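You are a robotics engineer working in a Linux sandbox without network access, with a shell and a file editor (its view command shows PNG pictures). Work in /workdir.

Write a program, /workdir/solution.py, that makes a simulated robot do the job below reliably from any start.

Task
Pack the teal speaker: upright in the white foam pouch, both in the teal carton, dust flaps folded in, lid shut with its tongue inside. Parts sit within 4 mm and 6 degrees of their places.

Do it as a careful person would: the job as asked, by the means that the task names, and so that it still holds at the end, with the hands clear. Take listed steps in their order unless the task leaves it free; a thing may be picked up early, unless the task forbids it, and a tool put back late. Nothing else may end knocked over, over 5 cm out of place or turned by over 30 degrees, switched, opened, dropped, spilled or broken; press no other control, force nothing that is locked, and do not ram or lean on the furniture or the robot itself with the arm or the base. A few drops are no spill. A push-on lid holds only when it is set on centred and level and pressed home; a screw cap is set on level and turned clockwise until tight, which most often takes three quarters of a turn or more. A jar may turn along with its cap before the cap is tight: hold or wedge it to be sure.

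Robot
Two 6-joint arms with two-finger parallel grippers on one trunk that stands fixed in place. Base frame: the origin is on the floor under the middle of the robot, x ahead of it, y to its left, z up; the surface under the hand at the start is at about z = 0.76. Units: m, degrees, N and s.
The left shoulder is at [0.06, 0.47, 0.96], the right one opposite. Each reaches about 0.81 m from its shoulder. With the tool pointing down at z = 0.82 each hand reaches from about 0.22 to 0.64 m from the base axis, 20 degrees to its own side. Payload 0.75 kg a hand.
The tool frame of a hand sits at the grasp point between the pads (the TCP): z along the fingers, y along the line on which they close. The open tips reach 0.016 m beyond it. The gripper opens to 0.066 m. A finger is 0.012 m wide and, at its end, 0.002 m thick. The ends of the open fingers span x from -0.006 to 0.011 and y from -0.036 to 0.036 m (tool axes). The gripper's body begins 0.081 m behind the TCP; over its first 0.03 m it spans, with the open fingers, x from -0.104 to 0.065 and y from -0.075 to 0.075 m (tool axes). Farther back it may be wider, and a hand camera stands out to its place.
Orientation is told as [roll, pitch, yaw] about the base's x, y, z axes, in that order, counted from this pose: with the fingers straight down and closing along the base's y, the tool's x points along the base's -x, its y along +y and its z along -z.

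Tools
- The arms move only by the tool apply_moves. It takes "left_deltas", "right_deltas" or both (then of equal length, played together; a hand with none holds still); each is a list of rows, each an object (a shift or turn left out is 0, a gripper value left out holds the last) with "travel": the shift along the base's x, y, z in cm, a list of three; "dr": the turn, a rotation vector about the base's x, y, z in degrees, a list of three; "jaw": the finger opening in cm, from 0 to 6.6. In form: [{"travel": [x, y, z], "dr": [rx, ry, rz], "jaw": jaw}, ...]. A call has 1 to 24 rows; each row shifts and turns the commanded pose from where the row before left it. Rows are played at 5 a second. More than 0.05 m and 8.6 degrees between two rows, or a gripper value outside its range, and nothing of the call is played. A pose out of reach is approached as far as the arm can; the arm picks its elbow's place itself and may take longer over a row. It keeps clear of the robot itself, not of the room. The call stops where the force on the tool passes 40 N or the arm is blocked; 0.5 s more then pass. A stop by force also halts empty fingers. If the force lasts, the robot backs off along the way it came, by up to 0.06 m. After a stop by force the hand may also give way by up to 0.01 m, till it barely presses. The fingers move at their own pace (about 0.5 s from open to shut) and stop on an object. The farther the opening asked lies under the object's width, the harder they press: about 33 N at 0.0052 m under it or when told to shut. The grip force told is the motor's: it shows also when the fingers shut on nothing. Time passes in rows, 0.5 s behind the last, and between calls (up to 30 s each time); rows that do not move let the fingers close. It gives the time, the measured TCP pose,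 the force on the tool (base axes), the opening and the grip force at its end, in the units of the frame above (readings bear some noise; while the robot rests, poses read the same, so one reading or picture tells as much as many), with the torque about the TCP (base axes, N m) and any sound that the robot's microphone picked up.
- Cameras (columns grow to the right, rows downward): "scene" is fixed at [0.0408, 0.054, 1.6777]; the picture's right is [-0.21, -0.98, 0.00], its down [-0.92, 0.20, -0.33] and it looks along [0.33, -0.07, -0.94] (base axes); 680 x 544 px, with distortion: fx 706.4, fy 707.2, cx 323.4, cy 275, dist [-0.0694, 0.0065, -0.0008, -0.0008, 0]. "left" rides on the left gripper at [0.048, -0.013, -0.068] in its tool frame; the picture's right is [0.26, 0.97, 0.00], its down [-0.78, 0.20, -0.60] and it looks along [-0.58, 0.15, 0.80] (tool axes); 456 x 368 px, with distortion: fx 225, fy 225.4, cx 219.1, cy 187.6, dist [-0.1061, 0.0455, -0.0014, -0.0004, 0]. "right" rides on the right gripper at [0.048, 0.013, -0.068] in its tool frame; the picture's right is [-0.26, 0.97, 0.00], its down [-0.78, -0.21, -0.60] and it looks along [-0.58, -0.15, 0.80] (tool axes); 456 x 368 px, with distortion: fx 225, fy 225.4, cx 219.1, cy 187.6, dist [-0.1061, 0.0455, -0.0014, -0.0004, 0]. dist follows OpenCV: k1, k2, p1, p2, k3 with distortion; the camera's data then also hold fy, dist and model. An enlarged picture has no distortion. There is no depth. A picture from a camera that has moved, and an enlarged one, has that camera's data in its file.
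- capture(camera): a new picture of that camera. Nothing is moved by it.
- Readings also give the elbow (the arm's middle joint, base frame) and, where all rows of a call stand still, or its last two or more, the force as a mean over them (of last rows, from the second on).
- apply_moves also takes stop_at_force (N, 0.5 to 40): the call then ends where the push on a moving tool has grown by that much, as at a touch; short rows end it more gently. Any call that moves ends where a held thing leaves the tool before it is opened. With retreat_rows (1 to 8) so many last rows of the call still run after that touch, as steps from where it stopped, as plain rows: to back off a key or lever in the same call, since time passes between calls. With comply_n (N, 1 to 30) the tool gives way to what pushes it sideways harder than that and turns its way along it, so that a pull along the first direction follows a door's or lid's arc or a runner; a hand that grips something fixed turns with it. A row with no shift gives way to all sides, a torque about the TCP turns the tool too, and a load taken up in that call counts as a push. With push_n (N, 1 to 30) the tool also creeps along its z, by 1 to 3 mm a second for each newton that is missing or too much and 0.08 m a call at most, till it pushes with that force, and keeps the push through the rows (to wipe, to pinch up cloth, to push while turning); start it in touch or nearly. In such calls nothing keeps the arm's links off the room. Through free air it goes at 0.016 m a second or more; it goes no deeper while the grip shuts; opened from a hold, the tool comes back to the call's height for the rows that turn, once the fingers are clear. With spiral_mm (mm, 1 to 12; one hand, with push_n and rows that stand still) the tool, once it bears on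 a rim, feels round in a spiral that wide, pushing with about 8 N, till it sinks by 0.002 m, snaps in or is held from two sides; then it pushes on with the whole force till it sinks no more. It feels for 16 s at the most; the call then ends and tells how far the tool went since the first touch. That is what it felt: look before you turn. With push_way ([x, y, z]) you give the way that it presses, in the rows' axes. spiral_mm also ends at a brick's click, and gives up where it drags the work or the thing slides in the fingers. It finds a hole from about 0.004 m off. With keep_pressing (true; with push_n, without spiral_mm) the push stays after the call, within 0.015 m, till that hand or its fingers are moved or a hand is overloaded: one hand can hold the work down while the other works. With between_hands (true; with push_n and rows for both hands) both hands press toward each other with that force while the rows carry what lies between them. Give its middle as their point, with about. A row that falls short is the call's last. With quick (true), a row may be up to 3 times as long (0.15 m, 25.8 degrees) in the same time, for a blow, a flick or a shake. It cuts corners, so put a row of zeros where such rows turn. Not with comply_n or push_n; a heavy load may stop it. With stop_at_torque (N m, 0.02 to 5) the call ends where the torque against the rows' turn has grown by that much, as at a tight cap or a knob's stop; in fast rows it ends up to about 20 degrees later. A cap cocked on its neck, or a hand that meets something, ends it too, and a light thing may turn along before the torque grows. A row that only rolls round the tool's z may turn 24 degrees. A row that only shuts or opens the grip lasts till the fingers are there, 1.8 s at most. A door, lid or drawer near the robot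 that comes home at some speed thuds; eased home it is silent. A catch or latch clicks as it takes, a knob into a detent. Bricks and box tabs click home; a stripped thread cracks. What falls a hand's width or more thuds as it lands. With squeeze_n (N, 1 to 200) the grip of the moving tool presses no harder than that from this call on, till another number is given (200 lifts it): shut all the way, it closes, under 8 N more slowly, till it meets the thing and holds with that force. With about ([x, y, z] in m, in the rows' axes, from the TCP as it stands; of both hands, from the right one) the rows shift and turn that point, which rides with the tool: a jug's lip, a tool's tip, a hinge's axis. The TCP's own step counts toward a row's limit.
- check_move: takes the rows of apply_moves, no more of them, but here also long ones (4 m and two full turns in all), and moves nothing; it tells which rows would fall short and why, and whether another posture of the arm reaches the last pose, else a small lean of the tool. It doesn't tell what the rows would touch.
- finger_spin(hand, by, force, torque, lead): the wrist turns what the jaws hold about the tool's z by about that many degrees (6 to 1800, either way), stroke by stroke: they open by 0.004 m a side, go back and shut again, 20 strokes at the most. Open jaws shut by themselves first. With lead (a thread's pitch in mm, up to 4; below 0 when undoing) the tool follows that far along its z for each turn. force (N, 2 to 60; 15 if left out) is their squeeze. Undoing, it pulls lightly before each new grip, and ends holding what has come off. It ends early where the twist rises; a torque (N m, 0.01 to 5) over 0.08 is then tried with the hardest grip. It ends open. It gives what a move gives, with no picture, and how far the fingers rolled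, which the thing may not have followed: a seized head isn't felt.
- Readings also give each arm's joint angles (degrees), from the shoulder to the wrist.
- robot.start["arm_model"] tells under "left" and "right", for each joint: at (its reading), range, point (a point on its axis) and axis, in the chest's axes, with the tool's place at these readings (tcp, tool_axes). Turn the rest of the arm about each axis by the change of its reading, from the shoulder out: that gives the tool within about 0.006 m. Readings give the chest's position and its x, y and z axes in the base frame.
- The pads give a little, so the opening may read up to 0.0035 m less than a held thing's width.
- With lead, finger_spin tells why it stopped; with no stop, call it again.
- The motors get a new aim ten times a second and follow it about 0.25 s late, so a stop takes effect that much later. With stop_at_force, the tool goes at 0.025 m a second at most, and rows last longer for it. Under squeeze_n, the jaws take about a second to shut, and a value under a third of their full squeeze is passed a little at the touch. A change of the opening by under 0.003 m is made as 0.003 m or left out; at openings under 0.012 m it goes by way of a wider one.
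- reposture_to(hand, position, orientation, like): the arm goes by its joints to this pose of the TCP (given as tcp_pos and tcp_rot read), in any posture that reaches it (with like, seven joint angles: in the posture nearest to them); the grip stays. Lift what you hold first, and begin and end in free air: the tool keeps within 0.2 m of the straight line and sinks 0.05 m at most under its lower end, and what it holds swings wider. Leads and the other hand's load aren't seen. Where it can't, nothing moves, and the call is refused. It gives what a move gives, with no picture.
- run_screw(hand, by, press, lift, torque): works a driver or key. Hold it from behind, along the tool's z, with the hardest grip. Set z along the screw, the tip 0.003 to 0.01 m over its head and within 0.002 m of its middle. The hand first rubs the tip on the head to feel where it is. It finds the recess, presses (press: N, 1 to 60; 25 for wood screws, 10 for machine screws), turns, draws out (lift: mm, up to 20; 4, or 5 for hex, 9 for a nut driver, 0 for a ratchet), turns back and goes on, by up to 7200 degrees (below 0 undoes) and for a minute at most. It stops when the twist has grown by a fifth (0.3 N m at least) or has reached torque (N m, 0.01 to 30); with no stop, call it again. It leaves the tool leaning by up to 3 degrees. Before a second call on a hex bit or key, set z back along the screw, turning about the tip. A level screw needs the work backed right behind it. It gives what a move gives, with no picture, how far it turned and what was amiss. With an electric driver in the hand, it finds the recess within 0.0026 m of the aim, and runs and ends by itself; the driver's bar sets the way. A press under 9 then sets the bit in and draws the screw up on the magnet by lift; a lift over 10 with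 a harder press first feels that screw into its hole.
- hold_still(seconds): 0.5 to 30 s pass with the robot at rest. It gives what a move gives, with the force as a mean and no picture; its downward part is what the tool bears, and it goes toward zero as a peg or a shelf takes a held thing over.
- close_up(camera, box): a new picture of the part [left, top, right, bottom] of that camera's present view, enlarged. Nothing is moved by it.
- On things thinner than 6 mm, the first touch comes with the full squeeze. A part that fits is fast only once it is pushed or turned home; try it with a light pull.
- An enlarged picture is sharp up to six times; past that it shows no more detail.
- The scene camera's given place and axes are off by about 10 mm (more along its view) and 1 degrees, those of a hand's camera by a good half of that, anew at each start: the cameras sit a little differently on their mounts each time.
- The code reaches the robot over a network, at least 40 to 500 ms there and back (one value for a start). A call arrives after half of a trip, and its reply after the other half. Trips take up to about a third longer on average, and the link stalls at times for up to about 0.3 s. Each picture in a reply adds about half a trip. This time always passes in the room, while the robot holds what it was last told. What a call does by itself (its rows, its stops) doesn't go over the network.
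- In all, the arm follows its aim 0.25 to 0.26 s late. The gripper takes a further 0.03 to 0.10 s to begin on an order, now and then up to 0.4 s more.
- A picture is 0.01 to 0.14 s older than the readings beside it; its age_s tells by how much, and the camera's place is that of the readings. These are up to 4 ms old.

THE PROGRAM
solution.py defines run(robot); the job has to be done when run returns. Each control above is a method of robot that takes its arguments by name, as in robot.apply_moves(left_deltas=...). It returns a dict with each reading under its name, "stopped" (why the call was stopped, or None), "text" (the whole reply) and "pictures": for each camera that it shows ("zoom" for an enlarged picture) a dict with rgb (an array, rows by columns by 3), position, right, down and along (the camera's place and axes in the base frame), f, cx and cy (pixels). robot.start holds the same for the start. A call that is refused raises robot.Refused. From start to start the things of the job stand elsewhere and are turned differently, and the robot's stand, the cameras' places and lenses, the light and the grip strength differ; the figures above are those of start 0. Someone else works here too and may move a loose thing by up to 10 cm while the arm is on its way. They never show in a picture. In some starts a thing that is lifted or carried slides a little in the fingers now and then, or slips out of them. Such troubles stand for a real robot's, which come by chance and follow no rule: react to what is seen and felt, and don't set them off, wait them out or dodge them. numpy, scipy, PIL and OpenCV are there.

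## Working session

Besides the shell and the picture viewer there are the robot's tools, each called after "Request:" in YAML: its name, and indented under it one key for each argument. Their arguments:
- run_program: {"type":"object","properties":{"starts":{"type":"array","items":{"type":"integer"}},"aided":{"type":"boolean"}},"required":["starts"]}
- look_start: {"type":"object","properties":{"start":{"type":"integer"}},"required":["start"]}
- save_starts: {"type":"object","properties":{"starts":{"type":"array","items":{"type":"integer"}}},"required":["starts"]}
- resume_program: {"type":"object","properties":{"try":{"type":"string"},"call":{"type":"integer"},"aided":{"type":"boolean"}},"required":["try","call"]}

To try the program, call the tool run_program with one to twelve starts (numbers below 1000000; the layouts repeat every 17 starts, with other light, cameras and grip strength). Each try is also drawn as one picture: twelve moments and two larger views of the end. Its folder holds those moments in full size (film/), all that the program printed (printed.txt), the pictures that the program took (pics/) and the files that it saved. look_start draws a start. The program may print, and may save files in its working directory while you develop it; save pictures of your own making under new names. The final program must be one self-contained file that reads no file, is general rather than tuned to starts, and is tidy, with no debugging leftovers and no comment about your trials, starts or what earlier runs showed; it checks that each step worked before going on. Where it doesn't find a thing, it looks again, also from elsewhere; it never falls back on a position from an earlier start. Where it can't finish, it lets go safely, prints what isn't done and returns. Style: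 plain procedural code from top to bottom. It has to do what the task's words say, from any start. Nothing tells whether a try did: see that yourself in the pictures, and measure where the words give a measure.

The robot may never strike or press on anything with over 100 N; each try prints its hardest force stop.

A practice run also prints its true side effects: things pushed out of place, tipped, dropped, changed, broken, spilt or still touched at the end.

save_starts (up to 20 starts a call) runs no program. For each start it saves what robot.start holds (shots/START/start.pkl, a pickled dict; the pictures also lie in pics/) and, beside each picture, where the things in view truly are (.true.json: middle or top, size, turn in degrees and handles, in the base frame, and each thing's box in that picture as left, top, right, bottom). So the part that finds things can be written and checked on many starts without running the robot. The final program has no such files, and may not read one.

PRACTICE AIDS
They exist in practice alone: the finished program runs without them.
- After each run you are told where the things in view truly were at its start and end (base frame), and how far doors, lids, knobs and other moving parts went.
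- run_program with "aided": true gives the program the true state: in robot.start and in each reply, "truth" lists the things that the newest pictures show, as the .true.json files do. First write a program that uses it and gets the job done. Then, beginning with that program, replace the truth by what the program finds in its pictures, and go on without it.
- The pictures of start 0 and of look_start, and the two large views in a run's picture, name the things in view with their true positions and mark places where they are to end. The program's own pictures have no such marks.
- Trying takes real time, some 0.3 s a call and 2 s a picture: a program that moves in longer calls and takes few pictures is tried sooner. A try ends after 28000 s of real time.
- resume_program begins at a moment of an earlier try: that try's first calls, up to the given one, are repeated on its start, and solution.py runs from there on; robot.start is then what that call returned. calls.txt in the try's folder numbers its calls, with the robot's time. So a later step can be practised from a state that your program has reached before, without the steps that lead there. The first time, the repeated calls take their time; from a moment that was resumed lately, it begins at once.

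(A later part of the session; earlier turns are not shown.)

```bash
cd /workdir; cat src/a_base.py src/b_shapes.py src/c_vision.py
```

```text
"""Pack the teal speaker into the foam pouch and the teal carton, and shut the carton.

The things are found by fitting their outlines to pictures. Each hand calibrates itself
from its own camera before it touches anything, and every step is checked by a new look.
Poses are 4x4 matrices, lengths are in metres and angles in radians.
"""
import itertools

import cv2
import numpy as np
from numpy.linalg import inv, norm
from scipy.optimize import least_squares
from scipy.spatial.transform import Rotation

DEG = np.pi / 180
TABLE = 0.76


class Trouble(Exception):
    """A step did not go as meant; the job goes on from a new look at the bench."""


# ---------------------------------------------------------------- geometry

def rx(a):
    c, s = np.cos(a), np.sin(a)
    return np.array([[1, 0, 0], [0, c, -s], [0, s, c]])


def ry(a):
    c, s = np.cos(a), np.sin(a)
    return np.array([[c, 0, s], [0, 1, 0], [-s, 0, c]])


def rz(a):
    c, s = np.cos(a), np.sin(a)
    return np.array([[c, -s, 0], [s, c, 0], [0, 0, 1]])


def frame(R=np.eye(3), p=(0, 0, 0)):
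    T = np.eye(4)
    T[:3, :3], T[:3, 3] = R, p
    return T


def shift(x=0, y=0, z=0):
    return frame(p=(x, y, z))


def apply(T, points):
    return np.asarray(points) @ T[:3, :3].T + T[:3, 3]


def unit(v):
    return v / np.maximum(norm(v, axis=-1, keepdims=True), 1e-12)


def turn(vector):
    return Rotation.from_rotvec(vector).as_matrix()


def from_six(x):
    return frame(turn(x[3:]), x[:3])


def to_six(T):
    return np.r_[T[:3, 3], Rotation.from_matrix(T[:3, :3]).as_rotvec()]


def blend(A, B, u):
    step = to_six(inv(A) @ B)
    return A @ from_six(u * step)


def yaw_of(T):
    return np.arctan2(T[1, 0] - T[0, 1], T[0, 0] + T[1, 1])


def tilt_of(T):
    return np.arccos(np.clip(T[2, 2], -1, 1))


def levelled(T, height):
    """The pose stood upright about the point at that height on its axis."""
    return frame(rz(yaw_of(T)), apply(T, [0, 0, height]) - [0, 0, height])


# ---------------------------------------------------------------- shapes
# A mesh has vertices V, triangles F, their colours C and edges E (two vertices, two
# triangles). A thing's frame lies in the middle of its foot, with x along its length.

NOTHING, DARK, SHADE, WHITE, TEAL = range(5)
HEIGHT = {'speaker': 0.085, 'pouch': 0.090, 'carton': 0.117}
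HALF_SIZE = {'speaker': (0.0435, 0.026), 'pouch': (0.0504, 0.031), 'carton': (0.0565, 0.035)}
FLAP_HINGE, FLAP_LENGTH = (0.0555, 0.116), 0.038
LID_HINGE, LID_LENGTH = (-0.034, 0.118), 0.0667
OPEN_FOLDS = np.array([132, 132, 140, 100]) * DEG    # flap at +x, flap at -x, lid, tongue
TIP = np.array([0.0036, 0, 0.016])                   # middle of the fingertips, tool axes
WIDE = 0.066


def loft(loops, colours, T=np.eye(4)):
    """A closed mesh through loops of points; colours are: first cap, each band, last cap."""
    n, last = len(loops[0]), (len(loops) - 1) * len(loops[0])
    faces = [(0, i + 1, i, colours[0]) for i in range(1, n - 1)]
    faces += [(last, last + i, last + i + 1, colours[-1]) for i in range(1, n - 1)]
    for k, i in itertools.product(range(len(loops) - 1), range(n)):
        a, b = k * n + i, k * n + (i + 1) % n
        faces += [(a, b, b + n, colours[k + 1]), (a, b + n, a + n, colours[k + 1])]
    V, F, C = apply(T, np.concatenate(loops)), np.array(faces)[:, :3], np.array(faces)[:, 3]
    if np.linalg.det(V[F]).sum() < 0:
        F = F[:, ::-1]
    sides = {}
    for f, corners in enumerate(F):
        for i in range(3):
            sides.setdefault(tuple(sorted((corners[i], corners[i - 1]))), []).append(f)
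    return dict(V=V, F=F, C=C, E=np.array([ends + tuple(f) for ends, f in sides.items()]))


def join(meshes):
    nv = np.cumsum([0] + [len(m['V']) for m in meshes])
    nf = np.cumsum([0] + [len(m['F']) for m in meshes])
    return dict(V=np.concatenate([m['V'] for m in meshes]),
                C=np.concatenate([m['C'] for m in meshes]),
                F=np.concatenate([m['F'] + v for m, v in zip(meshes, nv)]),
                E=np.concatenate([m['E'] + [v, v, f, f] for m, v, f in zip(meshes, nv, nf)]))


def moved(mesh, T):
    return dict(mesh, V=apply(T, mesh['V']))


def rect(x0, x1, y0, y1):
    return [(x0, y0), (x1, y0), (x1, y1), (x0, y1)]


def rounded(a, b, r, z, n=4):
    return [(sx * (a - r) + r * np.cos(u + k * np.pi / 2), sy * (b - r) + r * np.sin(u + k * np.pi / 2), z)
            for k, (sx, sy) in enumerate([(1, 1), (-1, 1), (-1, -1), (1, -1)])
            for u in np.linspace(0, np.pi / 2, n)]


def slab(outline, z0, z1, colours, T=np.eye(4)):
    return loft([[(x, y, z) for x, y in outline] for z in (z0, z1)], colours, T)


def speaker_mesh():
    a, b, h, r = HALF_SIZE['speaker'][0], 0.0252, HEIGHT['speaker'], 0.0062
    levels = [(r - r * np.sin(u), r - r * np.cos(u)) for u in np.linspace(0.12, np.pi / 2, 4)]
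    levels += [(inset, h - z) for inset, z in levels[::-1]]
    body = loft([rounded(a - i, b - i, r - i, z) for i, z in levels], [TEAL] * 9)
    grille = loft([rounded(0.0392, 0.0378, 0.004, y, 3) for y in (0.023, 0.0268)], [DARK] * 3,
                  frame(rx(np.pi / 2), [0, 0, 0.042]))
    knob = slab([(0.0104 * np.cos(u) - 0.0121, 0.0104 * np.sin(u)) for u in np.arange(16) * np.pi / 8],
                h, 0.0953, [DARK] * 3)
    key = slab(rect(0.0098, 0.0254, -0.0058, 0.0058), h, 0.0867, [DARK] * 3)
    return join([body, grille, knob, key])


def pouch_mesh():
    (a, b), h, r, w = HALF_SIZE['pouch'], HEIGHT['pouch'], 0.0077, 0.0031
    return loft([rounded(a, b, r, 0), rounded(a, b, r, h), rounded(a - w, b - w, r - w, h),
                 rounded(a - w, b - w, r - w, w)], [WHITE, WHITE, WHITE, SHADE, SHADE])


def carton_mesh(folds=OPEN_FOLDS):
    (a, b), h, w, band, up = HALF_SIZE['carton'], HEIGHT['carton'], 0.0015, 0.096, rx(np.pi / 2)
    parts = [slab(rect(-a, a, -b, b), 0, w, [DARK, DARK, SHADE])]
    for end, fold in zip((1, -1), folds):
        wall = frame(rz((end + 1) * np.pi / 2) @ up)
        parts.append(slab(rect(-a, a, 0, band), b - w, b, [SHADE, SHADE, WHITE], wall))
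        parts.append(slab(rect(-a, a, band, h), b - w, b, [SHADE, SHADE, TEAL], wall))
        parts.append(slab(rect(-b, b, 0, FLAP_HINGE[1]), a - w, a + 1e-5, [SHADE, TEAL, TEAL],
                          frame(rz(end * np.pi / 2) @ up)))
        flap = [(0, -0.033), (-end * FLAP_LENGTH, -0.0297), (-end * FLAP_LENGTH, 0.020), (0, 0.0335)]
        parts.append(slab(flap, -w / 2, w / 2, [WHITE, WHITE, TEAL],
                          frame(ry(end * fold), [end * FLAP_HINGE[0], 0, FLAP_HINGE[1]])))
    lid = frame(rx(folds[2]), [0, *LID_HINGE])
    tongue = [(-0.0545, 0), (0.0545, 0), (0.0545, 0.008), (0.048, 0.016), (-0.048, 0.016), (-0.0545, 0.008)]
    parts.append(slab(rect(-a, a, 0, LID_LENGTH), -w / 2, w / 2, [WHITE, WHITE, TEAL], lid))
    parts.append(slab(tongue, -w / 2, w / 2, [WHITE] * 3, lid @ frame(rx(-folds[3]), [0, LID_LENGTH, 0])))
    return join(parts)


def fingers_mesh(gap):
    sections = [(0.016, rect(-0.0014, 0.0086, -0.0002, 0.0016)),
                (-0.038, rect(-0.0222, 0.018, 0.0059, 0.0291)),
                (-0.060, rect(-0.030, 0.026, 0.008, 0.032))]
    return join([loft([[(x, side * (gap / 2 + y), z) for x, y in outline] for z, outline in sections],
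                      [DARK] * 4) for side in (1, -1)])


# ---------------------------------------------------------------- vision
# Poses and meshes in this part are in the camera's frame.

def camera_of(pic):
    x = unit(np.asarray(pic['right']))
    z = unit(pic['along'] - x * (x @ pic['along']))
    return frame(np.stack([x, np.cross(z, x), z], 1), pic['position'])


def pixels(pic, P):
    z = np.maximum(P[..., 2], 1e-3)
    x, y = P[..., 0] / z, P[..., 1] / z
    if 'dist' in pic:
        k1, k2, p1, p2, k3 = pic['dist']
        r2 = np.minimum(x * x + y * y, 3)
        g = 1 + r2 * (k1 + r2 * (k2 + r2 * k3))
        x, y = (x * g + 2 * p1 * x * y + p2 * (r2 + 2 * x * x),
                y * g + p1 * (r2 + 2 * y * y) + 2 * p2 * x * y)
    return np.stack([pic['f'] * x + pic['cx'], pic.get('fy', pic['f']) * y + pic['cy']], -1)


def in_view(pic, uv, margin=4):
    return ((uv > margin) & (uv < np.array(pic['rgb'].shape[1::-1]) - 1 - margin)).all(-1)


def channels(pic):
    """Whiteness, tealness and log brightness of a picture."""
    if 'channels' not in pic:
        rgb = cv2.GaussianBlur(pic['rgb'].astype(np.float32), (0, 0), 0.8) / 255
        teal = np.clip(rgb[..., 1:].min(2) - rgb[..., 0], 0, 1) * 1.6
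        pic['channels'] = np.stack([rgb.min(2), teal, np.log(rgb.mean(2) + 0.1)], -1)
    return pic['channels']


def sample(image, uv):
    rows = np.float32(uv).reshape(-1, uv.shape[-2], 2)
    values = [cv2.remap(image, part, None, cv2.INTER_LINEAR, borderMode=cv2.BORDER_REPLICATE)
              for part in np.array_split(rows, 1 + len(rows) // 30000)]
    return np.concatenate(values).reshape(uv.shape[:-1] + image.shape[2:])


def first_hit(mesh, rays):
    """How far along each ray the mesh is met (in ray lengths), and its colour there."""
    corners = mesh['V'][mesh['F']]
    volume = np.linalg.det(corners)
    front = volume < 0
    corners = corners[front]
    a, b, c = (np.float32(rays) @ np.float32(np.cross(corners[:, i], corners[:, i - 1]).T) for i in range(3))
    nearness = np.where((a >= 0) & (b >= 0) & (c >= 0), (a + b + c) / -volume[front], 0)
    best = nearness.max(1)
    return 1 / np.maximum(best, 1e-6), np.where(best > 0, mesh['C'][front][nearness.argmax(1)], NOTHING)


def pick_rows(table, keep):
    return {key: column[keep] for key, column in table.items()}


def outline(mesh, T, others=(), step=0.003):
    """The visible edge points P of a mesh at pose T, in the mesh's own frame.

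    The normal N points from the colour 'low' to the colour 'high'.
    """
    mesh = moved(mesh, T)
    V, E, C = mesh['V'], mesh['E'], mesh['C']
    front = np.linalg.det(V[mesh['F']]) < 0
    one, two = front[E[:, 2]], front[E[:, 3]]
    E = E[(one != two) | (one & two & (C[E[:, 2]] != C[E[:, 3]]))]
    start, span = V[E[:, 0]], V[E[:, 1]] - V[E[:, 0]]
    count = np.round(norm(np.cross(unit(start), span), axis=1) / step + 0.15).astype(int)
    k = np.repeat(np.arange(len(E)), count)
    u = (np.concatenate([np.arange(n) for n in count]) + 0.5) / count[k]
    P = start[k] + u[:, None] * span[k]
    N = unit(np.cross(P, span[k]))
    depth, colour = first_hit(join([mesh, *others]), np.concatenate([P + 0.0006 * N, P - 0.0006 * N, P]))
    hidden = (1 - depth.reshape(3, -1)) * norm(P, axis=1)
    a, b, _ = colour.reshape(3, -1)
    keep = (a != b) & (hidden[2] < 0.0015) & (hidden.max(0) < 0.008) & (P[:, 2] > 0.02)
    N = np.where((a > b)[:, None], N, -N)
    return pick_rows(dict(P=apply(inv(T), P), N=N @ T[:3, :3], high=np.maximum(a, b), low=np.minimum(a, b)), keep)


def is_strong(edges):
    """Which edge points have a bright colour against a dark one, or teal against any."""
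    return (edges['high'] == TEAL) | ((edges['high'] > DARK) & (edges['low'] <= DARK))


def on_screen(pic, T, edges):
    P = apply(T, edges['P'])
    uv = pixels(pic, P)
    along = unit(pixels(pic, P + 1e-4 * np.cross(unit(P), edges['N'] @ T[:3, :3].T)) - uv)
    return uv, np.stack([along[:, 1], -along[:, 0]], 1)


def match_edges(pic, T, edges, reach):
    """For each edge point, the picture's edge within reach pixels: its place, normal and weight."""
    uv, n = on_screen(pic, T, edges)
    each = np.arange(len(uv))
    s = np.arange(-int(reach) - 3.0, int(reach) + 4)
    line = uv[:, None] + s[None, :, None] * n[:, None]
    profile = sum(sample(channels(pic), line + k * (n[:, None, ::-1] * [1, -1])) for k in (-1.5, 0, 1.5)) / 3
    kind = np.select([edges['high'] == TEAL, edges['high'] == DARK], [1, 2], 0)
    rise = (profile[:, 2:] - profile[:, :-2])[each, :, kind]
    rise = np.where((kind == 2)[:, None], np.abs(rise), rise)
    peak = (rise[:, 1:-1] >= rise[:, 2:]) & (rise[:, 1:-1] >= rise[:, :-2])
    j = (peak * np.minimum(rise[:, 1:-1], 0.25) * np.exp(-0.7 * (s[2:-2] / reach) ** 2)).argmax(1)
    a, b, c = (rise[each, j + k] for k in range(3))
    offset = s[j + 2] + np.clip(0.5 * (a - c) / np.minimum(a - 2 * b + c, -1e-6), -0.5, 0.5)
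    weight = np.clip((b - 0.015) / 0.08, 0, 1) * peak[each, j] * in_view(pic, uv)
    weight *= np.where((edges['high'] == WHITE) & (edges['low'] == SHADE), 0.5, 1)
    return uv + offset[:, None] * n, n, weight


def fit(pic, mesh, T, others, spread, reach=0.008, use=None):
    """Refine a pose by the picture's edges; spread tells how far it may shift and turn.

    Returns the pose and the share of the visible outline that the picture bears out.
    """
    middle = frame(p=mesh['V'].mean(0))
    before, after, x = T @ middle, inv(middle), np.zeros(6)
    prior = np.diag(np.repeat(spread, 6 // len(spread)) ** -2.0)
    scale = pic['f'] / norm(before[:3, 3])
    for width in np.geomspace(reach, 0.0008, 7):
        width = max(width * scale, 2.5)
        edges = outline(mesh, T, others)
        edges = pick_rows(edges, use(edges) if use else edges['high'] > DARK)
        if len(edges['P']) < 10:
            return T, 0
        goal, n, weight = match_edges(pic, T, edges, width)

        def miss(x):
            return ((pixels(pic, apply(before @ from_six(x) @ after, edges['P'])) - goal) * n).sum(1)

        for part in (0.6, 0.4, 0.3, 0.25):
            r = miss(x)
            J = np.stack([miss(x + 1e-5 * v) - r for v in np.eye(6)], 1) / 1e-5
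            w = weight / (1 + (r / (part * width)) ** 2) ** 2 / (0.6 * width) ** 2
            x = x - np.linalg.solve(J.T @ (J * w[:, None]) + prior, J.T @ (w * r) + prior @ x)
        T = before @ from_six(x) @ after
    counted = in_view(pic, goal) & (True if use else is_strong(edges))
    good = (np.abs(miss(x)) < max(1.5, 0.0008 * scale)) & (weight > 0.2)
    return T, (good & counted).sum() / max(counted.sum(), 30)


def search(pic, mesh, T, shifts, yaws, others=()):
    """The best of the shifts for each yaw about the pose T, as (score, pose), best first."""
    found = []
    for yaw in yaws:
        U = T @ frame(rz(yaw))
        edges = outline(mesh, U, others, step=0.007)
        edges = pick_rows(edges, is_strong(edges))
        if len(edges['P']) < 10:
            continue
        across = on_screen(pic, U, edges)[1] * max(1.5, 0.0025 * pic['f'] / norm(U[:3, 3]))
        uv = pixels(pic, apply(U, edges['P'])[None] + (shifts @ T[:3, :3].T)[:, None])
        rise = sample(channels(pic), uv + across) - sample(channels(pic), uv - across)
        rise = np.where(edges['high'] == TEAL, rise[..., 1], rise[..., 0]) * in_view(pic, uv)
        score = np.clip(rise / 0.25, -1, 1).mean(1)
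        found.append((score.max(), T @ frame(rz(yaw), shifts[score.argmax()])))
    return sorted(found, key=lambda entry: -entry[0])


def grid(span, step, axes=2):
    line = np.arange(-span, span + step / 2, step)
    return np.stack(np.meshgrid(line, line, line if axes == 3 else 0), -1).reshape(-1, 3)


def enlarge(robot, name, lens, points, margin=6):
    """An enlarged picture round some points, or None if they are out of the camera's view."""
    size = np.array(lens['rgb'].shape[1::-1])
    uv = pixels(lens, points)
    low, high = np.maximum(uv.min(0) - margin, 0), np.minimum(uv.max(0) + margin, size)
    if (high - low).min() < 20:
        return None
    return robot.close_up(camera=name, box=[int(v) for v in (*low, *high)])['pictures']['zoom']


def padded(mesh, pad):
    """The corners of a box round the mesh."""
    return np.array(list(itertools.product(*zip(mesh['V'].min(0) - pad, mesh['V'].max(0) + pad))))
```

```bash
cd /workdir; cat src/d_arm.py src/e_look.py src/f_plan.py
```

```text
# ---------------------------------------------------------------- arms
# The joints' readings are off by constant angles ('offset'), and the camera sits off its
# given place ('mount'). Both are found from pictures. 'hand' poses are true ones.

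DOWN = np.diag([-1.0, 1.0, -1.0])
TOOL_AXES = ry(-np.pi / 2) @ DOWN
PLAY = np.array([0.30, 0.80, 0.42, 0.09, 0.12, 0.26]) * DEG    # half the friction's dead band
LOWEST = np.array([-170, -100, 26, -170, 15, -171]) * DEG
HIGHEST = np.array([170, 66, 165, 170, 122, 171]) * DEG
OVER_ALL = 0.20                                                 # a height over all things


def forward(arm, q):
    upper, fore, tool, crank = arm['links']
    R = rz(q[0]) @ ry(q[1] + q[2] - np.pi / 2)
    wrist = arm['shoulder'] + (rz(q[0]) @ ry(q[1] + crank))[:, 2] * upper + R[:, 0] * fore
    R = R @ rx(q[3]) @ ry(q[4]) @ rx(q[5]) @ TOOL_AXES
    return frame(R, wrist + tool * R[:, 2])


def inverse(arm, T):
    """The joint angles for a tool pose; out of reach, the arm comes out stretched."""
    upper, fore, tool, crank = arm['links']
    w = T[:3, 3] - tool * T[:3, 2] - arm['shoulder']
    d = min(norm(w), upper + fore - 1e-6)
    waist = np.arctan2(w[1], w[0])
    lift = np.arctan2(norm(w[:2]), w[2]) - np.arccos((upper**2 + d * d - fore**2) / (2 * upper * d)) - crank
    elbow = np.arccos((d * d - upper**2 - fore**2) / (2 * upper * fore)) + crank
    M = (rz(waist) @ ry(lift + elbow - np.pi / 2)).T @ T[:3, :3] @ TOOL_AXES.T
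    return np.array([waist, lift, elbow, np.arctan2(M[1, 0], -M[2, 0]), np.arccos(np.clip(M[0, 0], -1, 1)),
                     np.arctan2(M[0, 1], M[0, 2])])


def tool_read(reply, side):
    R = Rotation.from_euler('xyz', reply[side + '_tcp_rot'], degrees=True).as_matrix()
    return frame(R @ DOWN, reply[side + '_tcp_pos'])


def new_arm(robot, side):
    model, chest = robot.start['arm_model'][side], np.array(robot.start['chest position'])
    shoulder, elbow, wrist = (np.array(model['point'][i]) for i in (1, 3, 5))
    crank = np.arctan2(norm((elbow - shoulder)[:2]) * np.sign((elbow - shoulder)[:2] @ (wrist - shoulder)[:2]),
                       (elbow - shoulder)[2]) - model['at'][1] * DEG
    tool, lens = tool_read(robot.start, side), robot.start['pictures'][side]
    given = inv(tool) @ camera_of(lens)
    arm = dict(robot=robot, side=side, shoulder=np.round(chest + shoulder, 3), lens=lens,
               links=(norm(elbow - shoulder), norm(wrist - elbow), norm(model['tcp'] - wrist), crank),
               given=given, mount=given, offset=np.zeros(6), trim=np.eye(4), views=[], held=None,
               aim=tool, sag=np.zeros(6), gap=robot.start[side + '_grip_width'])
    arm['q'] = inverse(arm, tool)
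    return arm


def hand(arm, q=None):
    return forward(arm, (arm['q'] if q is None else q) + arm['offset']) @ arm['trim']


def joints_for(arm, H):
    return inverse(arm, H @ inv(arm['trim'])) - arm['offset']


def reaches(arm, H, spare=0):
    q = joints_for(arm, H)
    return bool((q > LOWEST + spare).all() and (q < HIGHEST - spare).all())


def drive(arm, path, jaw=None, touching=False, rest=0, **options):
    """Play a path of joint angles, then so many rows of rest.

    The command leads each moving joint by its friction, and by the sag that earlier moves showed.
    """
    side, start = arm['side'], arm['q']
    rows, aim, expected, way = [], arm['aim'], start, np.zeros(6)
    for q in path:
        gone = q - expected
        way = np.sign(gone) * ((np.abs(gone) > 0.05 * DEG) | (gone * way > 0))
        last, aim, expected = aim, forward(arm, q + arm['sag'] + way * PLAY), expected + np.abs(way) * gone
        step = to_six(inv(last) @ aim)
        count = int(max(norm(step[:3]) / 0.048, norm(step[3:]) / (8.4 * DEG))) + 1
        travel, spin = last[:3, :3] @ step[:3] * 100 / count, last[:3, :3] @ step[3:] / DEG / count
        rows += [dict(travel=travel.tolist(), dr=spin.tolist()) for _ in range(count)]
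    rows += [{} for _ in range(rest if rows else max(rest, 1))]
    if jaw is not None:
        rows[0]['jaw'] = jaw * 100
    for first in range(0, len(rows), 24):
        reply = arm['robot'].apply_moves(**{side + '_deltas': rows[first:first + 24]}, **options)
        if reply['stopped']:
            break
    tool = tool_read(reply, side)
    arm.update(q=inverse(arm, tool), gap=reply[side + '_grip_width'], aim=tool if reply['stopped'] else aim)
    if reply['stopped']:
        raise Trouble('the %s arm was stopped: %s' % (side, reply['stopped']))
    if not touching:
        trust = np.interp(np.abs(expected - start).max(), [2 * DEG, 20 * DEG], [0.5, 0.9])
        arm['sag'] = np.clip(arm['sag'] + trust * (expected - arm['q']), -3 * DEG, 3 * DEG)
    return reply


def eased(count):
    """Shares of a way that begin and end gently."""
    speed = np.minimum(1, np.minimum(np.arange(1, count + 3), np.arange(count + 2, 0, -1)) / 3)
    return np.cumsum(speed) / speed.sum()


def line_to(arm, H, step, start=None):
    """Joint angles along a straight line to the pose H, with the wrist kept within its range."""
    qa = arm['q'] if start is None else joints_for(arm, start)
    qb = joints_for(arm, H)
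    A, B = hand(arm, np.r_[qa[:5], 0]), hand(arm, np.r_[qb[:5], 0])
    length = max(norm(B[:3, 3] - A[:3, 3]) / step, np.abs(qb - qa).max() / (250 * DEG * step))
    path = []
    for u in eased(int(length) + 1) if length > 0.05 else ():
        spin = (1 - u) * qa[5] + u * qb[5]
        q = joints_for(arm, blend(A, B, u))
        path.append(np.r_[q[:5], spin + q[5]])
    return path


def move(arm, poses, step=0.03, **options):
    """Go in straight lines through some poses."""
    path = []
    for start, H in zip([None, *poses], poses):
        path += line_to(arm, H, step, start)
    return drive(arm, path, **options)


def settle(arm, H, point, within=0.0008, below=0.005):
    """Correct by the readings till that point of the hand is in its place.

    Small misses are left to the wrist, whose joints have the least friction.
    """
    for _ in range(6):
        now = hand(arm)
        miss, twist = apply(H, point) - apply(now, point), yaw_of(H @ inv(now))
        wrist = apply(now, [0, 0, -arm['links'][2]])
        lever = apply(now, point) - wrist
        swing = turn(np.cross(lever, miss * [1, 1, 0]) / (lever @ lever) - twist * unit(lever))
        goal = frame(swing, wrist) @ frame(p=-wrist) @ now
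        if not -0.002 < miss[2] < below or tilt_of(H @ inv(goal)) > 1.2 * DEG:
            goal = shift(z=-np.clip(miss[2], 0, below) * (miss[2] < below)) @ H
        elif norm(miss[:2]) < within and abs(twist) < 0.5 * DEG:
            break
        drive(arm, [joints_for(arm, goal)], rest=1)


def set_jaw(arm, gap, **options):
    return drive(arm, [], jaw=gap, touching=True, rest=2, **options)


def leaned(arm, H, point, most, spare=0):
    """The pose leaned about a point of the hand as little as the arm's reach needs, or None."""
    pivot = apply(H, point)
    axis = unit(np.cross(pivot - arm['shoulder'], [0, 0, 1]))
    for lean in np.linspace(0, most, int(most / (1.5 * DEG)) + 2):
        pose = frame(turn(lean * axis), pivot) @ frame(p=-pivot) @ H
        if joints_for(arm, pose)[2] > LOWEST[2] + spare:
            return pose if reaches(arm, pose, spare) else None
    return None


def within_reach(arm, H, point, most):
    pose = leaned(arm, H, point, most)
    if pose is None:
        raise Trouble('the %s arm does not reach its work' % arm['side'])
    return pose


def lowest_point(arm):
    """The foot of what the hand holds, or else its fingertips."""
    return arm['hold'][:3, 3] if arm['held'] else TIP


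def lifted(arm, H, height):
    """The pose raised till its lowest point is that high over the bench."""
    point = lowest_point(arm)
    H = shift(z=max(0, TABLE + height - apply(H, point)[2])) @ H
    pose = leaned(arm, H, point, 40 * DEG)
    return H if pose is None else pose


def park(arm):
    """Take the hand out of the way and out of the scene camera's view of the work."""
    H = frame(DOWN, [0.30, 0.50 * np.sign(arm['shoulder'][1]), 1.05])
    if norm(hand(arm)[:3, 3] - H[:3, 3]) > 0.03:
        move(arm, [lifted(arm, hand(arm), OVER_ALL), H], step=0.045, jaw=None if arm['held'] else WIDE)


# ---------------------------------------------------------------- finding the things

def new_things():
    meshes = dict(speaker=speaker_mesh(), pouch=pouch_mesh(), carton=carton_mesh())
    things = {name: dict(name=name, pose=None, touches=0, contents=[]) for name in meshes}
    for name, mesh in meshes.items():
        shape(things[name], mesh)
    things['carton']['folds'] = OPEN_FOLDS.copy()
    return things


def shape(thing, shell):
    """Give a thing its mesh, with what it holds, and points along its edges to keep clear of."""
    ends = shell['V'][shell['E'][:, :2]]
    points = np.concatenate([ends[:, 0] + u * (ends[:, 1] - ends[:, 0]) for u in np.linspace(0, 1, 12)])
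    points = points[np.unique(np.round(points / 0.008), axis=0, return_index=True)[1]]
    thing.update(shell=shell, mesh=join([shell, *thing['contents']]), points=points)


def meshes_of(things, view, but=()):
    """The meshes of the things with a known place, as seen from a camera at that pose."""
    return [moved(thing['mesh'], inv(view) @ thing['pose']) for thing in things.values()
            if thing['pose'] is not None and thing['name'] not in but]


def find_in_scene(robot, pic, thing):
    """Search the bench for a thing in the scene camera's picture; returns its pose or None."""
    view, mesh, top = camera_of(pic), thing['mesh'], HEIGHT[thing['name']]
    white, teal = channels(pic)[..., 0] > 0.45, channels(pic)[..., 1] > 0.3
    share = cv2.blur(np.float32(teal if thing['name'] == 'speaker' else white | teal), (9, 9))
    shifts, found = grid(0.04, 0.004), []
    yaws = np.arange(0, 360 if thing['name'] == 'carton' else 180, 9) * DEG
    for x, y in itertools.product(np.arange(0.25, 0.58, 0.08), np.arange(-0.32, 0.33, 0.08)):
        T = inv(view) @ shift(x, y, TABLE)
        uv = pixels(pic, apply(T, shifts + [0, 0, top]))
        likely = (sample(share, uv[None])[0] > 0.3) & in_view(pic, uv)
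        if likely.any():
            found += search(pic, mesh, T, shifts[likely], yaws)[:1]
    for score, T in sorted(found, key=lambda entry: -entry[0])[:3]:
        near = enlarge(robot, 'scene', pic, apply(T, padded(mesh, 0.012)))
        flips = (0,) if thing['name'] == 'carton' else (0, np.pi)
        T, quality = max((fit(near, mesh, T @ frame(rz(flip)), (), (0.02, 0.02)) for flip in flips),
                         key=lambda entry: entry[1])
        if quality > 0.55 and tilt_of(view @ T) < 8 * DEG:
            ray = apply(view @ T, [0, 0, top]) - view[:3, 3]
            place = view[:3, 3] + ray * (TABLE + top - view[2, 3]) / ray[2]
            return frame(rz(yaw_of(view @ T)), place - [0, 0, top])
    return None


def work_area(pic, things):
    """The corners of the patch of bench from its near edge to the farthest of the things."""
    feet = np.concatenate([apply(thing['pose'], rounded(*HALF_SIZE[name], 0, 0))
                           for name, thing in things.items() if thing['pose'] is not None])
    low, high = feet.min(0)[:2], feet.max(0)[:2]
    x, y = np.meshgrid(low[0] - np.arange(-0.02, 0.2, 0.002), np.arange(low[1] - 0.05, high[1] + 0.05, 0.004))
    points = apply(inv(camera_of(pic)), np.stack([x, y, np.full_like(x, TABLE)], -1))
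    red = sample(cv2.GaussianBlur(np.float32(pic['rgb'][..., 0]), (0, 0), 0.8), pixels(pic, points))
    other = np.abs(np.log((red + 10) / (np.quantile(red[:, :10], 0.3) + 10))) > 0.45
    edges = x[0, np.c_[other[:, :-1], np.ones(len(x))].argmax(1)][~other[:, :8].any(1)]
    low[0] = min(low[0], np.median(edges) + 0.03) if len(edges) > 10 else low[0]
    return low - [0, 0.02], high + [0, 0.02]


def find_fingers(arm):
    """Find where the camera sits on the hand from the outline of the open fingers."""
    mesh, T = fingers_mesh(arm['gap']), inv(arm['given'])
    pic = arm['robot'].close_up(camera=arm['side'], box=[0, 0, *arm['lens']['rgb'].shape[1::-1]])['pictures']['zoom']

    def near_tips(edges):
        return edges['P'][:, 2] > -0.025

    edges = outline(mesh, T, step=0.002)
    edges = pick_rows(edges, near_tips(edges))
    smooth = cv2.GaussianBlur(channels(pic)[..., 2], (0, 0), 1.2)
    slopes = np.stack([cv2.Sobel(smooth, cv2.CV_32F, 1, 0), cv2.Sobel(smooth, cv2.CV_32F, 0, 1)], -1) / 4
    shifts = grid(0.018, 0.001, axes=3)
    scores = []
    for some in np.array_split(shifts, 20):
        slope = sample(slopes, pixels(pic, apply(T, edges['P'])[None] + some[:, None]))
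        across = np.abs((slope * on_screen(pic, T, edges)[1]).sum(-1))
        scores.append(np.minimum(across * (across / (norm(slope, axis=-1) + 1e-6)) ** 4, 0.06).mean(1))
    T = frame(p=shifts[np.concatenate(scores).argmax()]) @ T
    T, quality = fit(pic, mesh, T, (), (0.01, 0.006), 0.0015, near_tips)
    return inv(T), quality


def calibrate(arm):
    """Find the joints' offsets: things stand upright on the bench and stay put between views."""
    def misses(x):
        trim, out, last = from_six(x[6:]), [x / np.repeat([1.5 * DEG, 0.001, 0.5 * DEG], [6, 3, 3])], {}
        for key, q, seen in arm['views']:
            T = forward(arm, q + x[:6]) @ trim @ arm['mount'] @ seen
            out += [T[:2, 2] / (0.35 * DEG), [(T[2, 3] - TABLE - HEIGHT[key[0]]) / 0.003]]
            if key in last:
                out.append(to_six(inv(last[key]) @ T)[[0, 1, 2, 5]] / [0.0005, 0.0005, 0.001, 0.2 * DEG])
            last[key] = T
        return np.concatenate(out)

    x = np.r_[arm['offset'], to_six(arm['trim'])]
    for scale in (8, 1.5):
        x = least_squares(misses, x, loss='cauchy', f_scale=scale, x_scale=0.01, max_nfev=15).x
    arm['offset'], arm['trim'] = x[:6], from_six(x[6:])


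def hand_picture(arm, points):
    """An enlarged picture from the hand's camera round some points in the base frame."""
    pic = enlarge(arm['robot'], arm['side'], arm['lens'], apply(inv(hand(arm) @ arm['mount']), points))
    if pic is None:
        raise Trouble('the %s hand does not see its work' % arm['side'])
    arm['q'] = inverse(arm, camera_of(pic) @ inv(arm['given']))
    return pic, hand(arm) @ arm['mount']


def in_hand(arm):
    """The meshes of the fingers and of what they hold, in the camera's frame."""
    meshes = [fingers_mesh(arm['gap'])]
    if arm['held']:
        meshes.append(moved(arm['held']['mesh'], arm['hold']))
    return [moved(mesh, inv(arm['mount'])) for mesh in meshes]


def look(arm, things, name, doubt=0.015):
    """Measure a standing thing with the hand's camera; doubt is how far off it may be.

    Returns the picture and the thing's pose in the camera's frame.
    """
    thing, top, free = things[name], HEIGHT[name], name != 'speaker' and not arm['held']
    spread = (0.03, 0.1) if free else (0.03, 0.03, 0.001, 0.003, 0.003, 0.1)
    for doubt in (doubt, 0.07):
        pic, view = hand_picture(arm, apply(thing['pose'], padded(thing['mesh'], doubt)))
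        others = in_hand(arm) + meshes_of(things, view, but=[name])
        yaws = np.linspace(-1, 1, 5) * min(300 * doubt, 10) * DEG
        found = search(pic, thing['mesh'], inv(view) @ thing['pose'], grid(doubt, 0.002), yaws, others)
        T, quality = fit(pic, thing['mesh'], found[0][1], others, spread) if found else (None, 0)
        if quality > 0.65 and tilt_of(view @ T) < 10 * DEG:
            break
    else:
        raise Trouble('the %s is not where it was seen before' % name)
    if free:
        arm['views'].append(((name, thing['touches']), arm['q'], T @ shift(z=top)))
        calibrate(arm)
    thing['pose'] = levelled(hand(arm) @ arm['mount'] @ T, top)
    return pic, T


def bearing(arm, point):
    return np.arctan2(point[1] - arm['shoulder'][1], point[0] - arm['shoulder'][0])


def viewpoint(arm, thing, yaw, distance, lean=0):
    """A pose from which the hand's camera sees a thing's top past the fingertips, or None."""
    target = apply(thing['pose'], [0, 0, HEIGHT[thing['name']]])
    sight = distance * unit(np.array([-0.25, 0, 1])) + arm['mount'][:3, 3]
    sight += np.array([-0.03, 0, 0.04]) * (thing['name'] == 'carton')
    for lean in np.arange(lean, 50 * DEG, 3 * DEG):
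        R = turn(-lean * rz(bearing(arm, target))[:, 1]) @ rz(yaw) @ DOWN
        H = frame(R, target - R @ sight)
        H = shift(z=max(0, TABLE + OVER_ALL - apply(H, TIP)[2])) @ H
        if reaches(arm, H, spare=8 * DEG):
            return H
    return None


def view_from_above(arm, things, name, yaw=None, doubt=0.02):
    """Move the empty hand over a thing, turned to about that yaw, and look at it."""
    yaw = yaw_of(hand(arm) @ frame(DOWN)) if yaw is None else yaw
    for yaw in (yaw, bearing(arm, things[name]['pose'][:3, 3])):
        H = viewpoint(arm, things[name], yaw, 0.19)
        if H is not None:
            move(arm, [lifted(arm, hand(arm), OVER_ALL), H], step=0.04, jaw=WIDE)
            return look(arm, things, name, doubt)
    raise Trouble('the %s arm cannot look at the %s' % (arm['side'], name))


def is_ready(arm):
    return len(arm['views']) >= 5


def get_ready(arm, things, name):
    """Calibrate an arm by looking at a thing from several sides."""
    mounts = [find_fingers(arm)]
    for swing, distance, lean in ((0, 0.23, 8), (-80, 0.19, 0), (-20, 0.27, 28), (80, 0.19, 0), (20, 0.18, 0)):
        yaw = bearing(arm, things[name]['pose'][:3, 3]) + swing * DEG
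        H = viewpoint(arm, things[name], yaw, distance, lean * DEG)
        if H is None:
            continue
        move(arm, [H], step=0.04)
        if len(mounts) < 3:
            mounts.append(find_fingers(arm))
            arm['mount'] = max(mounts, key=lambda entry: entry[1])[0]
        look(arm, things, name, doubt=0.06 if not arm['views'] else 0.025)


def survey(robot, arms, things):
    """Find every thing that no hand holds with the scene camera; returns its picture."""
    for arm in arms:
        park(arm)
    pic = robot.capture(camera='scene')['pictures']['scene']
    for name, thing in things.items():
        if all(arm['held'] is not thing for arm in arms):
            thing['pose'] = find_in_scene(robot, pic, thing)
            thing['touches'] += 1
            if thing['pose'] is None:
                raise Trouble('the %s is not in sight' % name)
    return pic


# ---------------------------------------------------------------- planning

GRIP_DEPTH = {'speaker': 0.013, 'pouch': 0.010}
HAND_BOXES = np.array([[(-0.006, -0.041, 0.004), (0.011, 0.041, 0.016)],        # fingers
                       [(-0.013, -0.050, -0.014), (0.014, 0.050, 0.004)],
                       [(-0.023, -0.062, -0.039), (0.019, 0.062, -0.014)],
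                       [(-0.030, -0.075, -0.081), (0.026, 0.075, -0.039)],
                       [(0.020, -0.035, -0.100), (0.085, 0.035, -0.052)],       # camera
                       [(-0.104, -0.075, -0.200), (0.085, 0.075, -0.081)]])     # body
FLIPS = (np.eye(4), frame(rz(np.pi)))


def obstacles(things, but=()):
    points = [apply(thing['pose'], thing['points']) for thing in things.values()
              if thing['pose'] is not None and thing['name'] not in but]
    return np.concatenate(points + [[(0, 0, 0)]])


def room(points, T, boxes):
    """The least distance from some points to boxes that stand at the pose T."""
    P = apply(inv(T), points)[:, None]
    return norm(np.maximum(np.maximum(boxes[:, 0] - P, P - boxes[:, 1]), 0), axis=2).min()


def box_of(thing):
    return np.array([[thing['mesh']['V'].min(0), thing['mesh']['V'].max(0)]])


def room_for(arm, points, H):
    """The room round a hand at the pose H and round what it holds."""
    load = room(points, H @ arm['hold'], box_of(arm['held'])) if arm['held'] else np.inf
    return min(load, room(points, H, HAND_BOXES))


def pose_cost(arm, points, H, point, most):
    """How awkward a working pose is; infinite where it is out of reach or too tight."""
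    pose = leaned(arm, H, point, most, spare=2 * DEG) if norm(H[:2, 3] - arm['shoulder'][:2]) < 0.7 else None
    gap = -1 if pose is None else room(points, pose, HAND_BOXES)
    if gap < 0.004:
        return np.inf
    q = joints_for(arm, pose)
    return (tilt_of(pose @ inv(H)) / (4 * DEG) + max(0, 0.02 - gap) / 0.004
            + max(0, 40 * DEG - q[2]) / (15 * DEG) + (q[5] / (120 * DEG)) ** 2)


def grips(arms, things, name):
    """The ways to hold a thing across its width, as (cost, arm, the thing's pose in the hand)."""
    thing = things[name]
    if thing['pose'] is None:
        return [(0, arm, arm['hold']) for arm in arms if arm['held'] is thing]
    points, found = obstacles(things, but=[name]), []
    middle = [0, box_of(thing)[0, :, 1].mean(), HEIGHT[name] - GRIP_DEPTH[name]]
    for arm, flip, pitch in itertools.product(arms, FLIPS, np.array([0, -10, 10, -20, 20]) * DEG):
        grip = frame(flip[:3, :3] @ ry(pitch) @ DOWN, middle) @ frame(p=-TIP)
        cost = pose_cost(arm, points, thing['pose'] @ grip, TIP, 5 * DEG) + abs(pitch) / (7 * DEG)
        found += [(cost, arm, inv(grip))] if cost < np.inf else []
    return found


def best_way(options, points, place, heights):
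    """The cheapest of some grips to bring a thing down over a place, as (cost, arm, hold, flip)."""
    best = (np.inf, None, None, None)
    for (cost, arm, hold), flip in itertools.product(options, FLIPS):
        for height, most in zip(heights, (3 * DEG, 0)):
            if cost < best[0]:
                cost += pose_cost(arm, points, place @ flip @ shift(z=height) @ inv(hold), hold[:3, 3], most)
        if cost < best[0]:
            best = (cost, arm, hold, flip)
    return best


def way_into(arms, things, name, container):
    rim = HEIGHT[container]
    return best_way(grips(arms, things, name), obstacles(things, but=[name, container]),
                    things[container]['pose'], (rim + 0.006, rim + GRIP_DEPTH[name] - HEIGHT[name]))


def transfers(things):
    return [pair for pair in (('speaker', 'pouch'), ('pouch', 'carton')) if pair[0] in things]


def hitch(arms, things):
    """How awkward the transfers that remain are; one that no arm can make counts heavily."""
    return sum(min(way_into(arms, things, *pair)[0], limit) for pair, limit in zip(transfers(things), (60, 25)))


def free_places(arms, things, area, name):
    """Free places for a thing on the bench, those that both arms reach well first."""
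    points, found = obstacles(things, but=[name]) * [1, 1, 0] + [0, 0, TABLE], []
    for yaw in np.arange(0, 180, 30) * DEG:
        half = np.abs(rz(yaw)[:2, :2]) @ HALF_SIZE[name]
        for x, y in itertools.product(*map(np.arange, area[0] + half, area[1] - half, (0.02, 0.02))):
            place = frame(rz(yaw), [x, y, TABLE])
            gap = room(points, place, box_of(things[name]))
            far = max(norm((place[:3, 3] - arm['shoulder'])[:2]) for arm in arms)
            if gap > 0.02:
                found.append((max(far, 0.54) + max(0, 0.055 - gap), place))
    return [place for _, place in sorted(found, key=lambda entry: entry[0])]


def way_aside(arms, things, area, name):
    """The best place to set a thing down for what follows, as (cost, arm, hold, place)."""
    options, points = grips(arms, things, name), obstacles(things, but=[name])
    best, tried = (np.inf, None, None, None), 0
    for place in free_places(arms, things, area, name) if options else ():
        cost, arm, hold, flip = best_way(options, points, place, (0.02, 0))
        if cost < np.inf:
            cost = cost / 2 + hitch(arms, dict(things, **{name: dict(things[name], pose=place)}))
            best, tried = min(best, (cost, arm, hold, place @ flip), key=lambda entry: entry[0]), tried + 1
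        if tried > (12 if best[0] < 12 else 120):
            break
    return best


def next_move(arms, things, area):
    """What to carry next, as (name, arm, hold, goal); the goal is a container's name or a place."""
    name, container = transfers(things)[0]
    held = [arm['held']['name'] for arm in arms if arm['held']]
    if held in ([], [name]):
        cost, arm, hold, _ = way_into(arms, things, name, container)
        moves = [(hitch(arms, things) if not held else cost, name, arm, hold, container)] if arm else []
    else:
        moves = []
    for other in held or [other for other in ('pouch', 'speaker') if other in things]:
        if not moves or min(move[0] for move in moves) > 12:
            cost, arm, hold, place = way_aside(arms, things, area, other)
            moves += [(cost + 6, other, arm, hold, place)] if arm else []
    if not moves:
        raise Trouble('no arm can bring the %s to the %s' % (name, container))
    return min(moves, key=lambda entry: entry[0])[1:]
```

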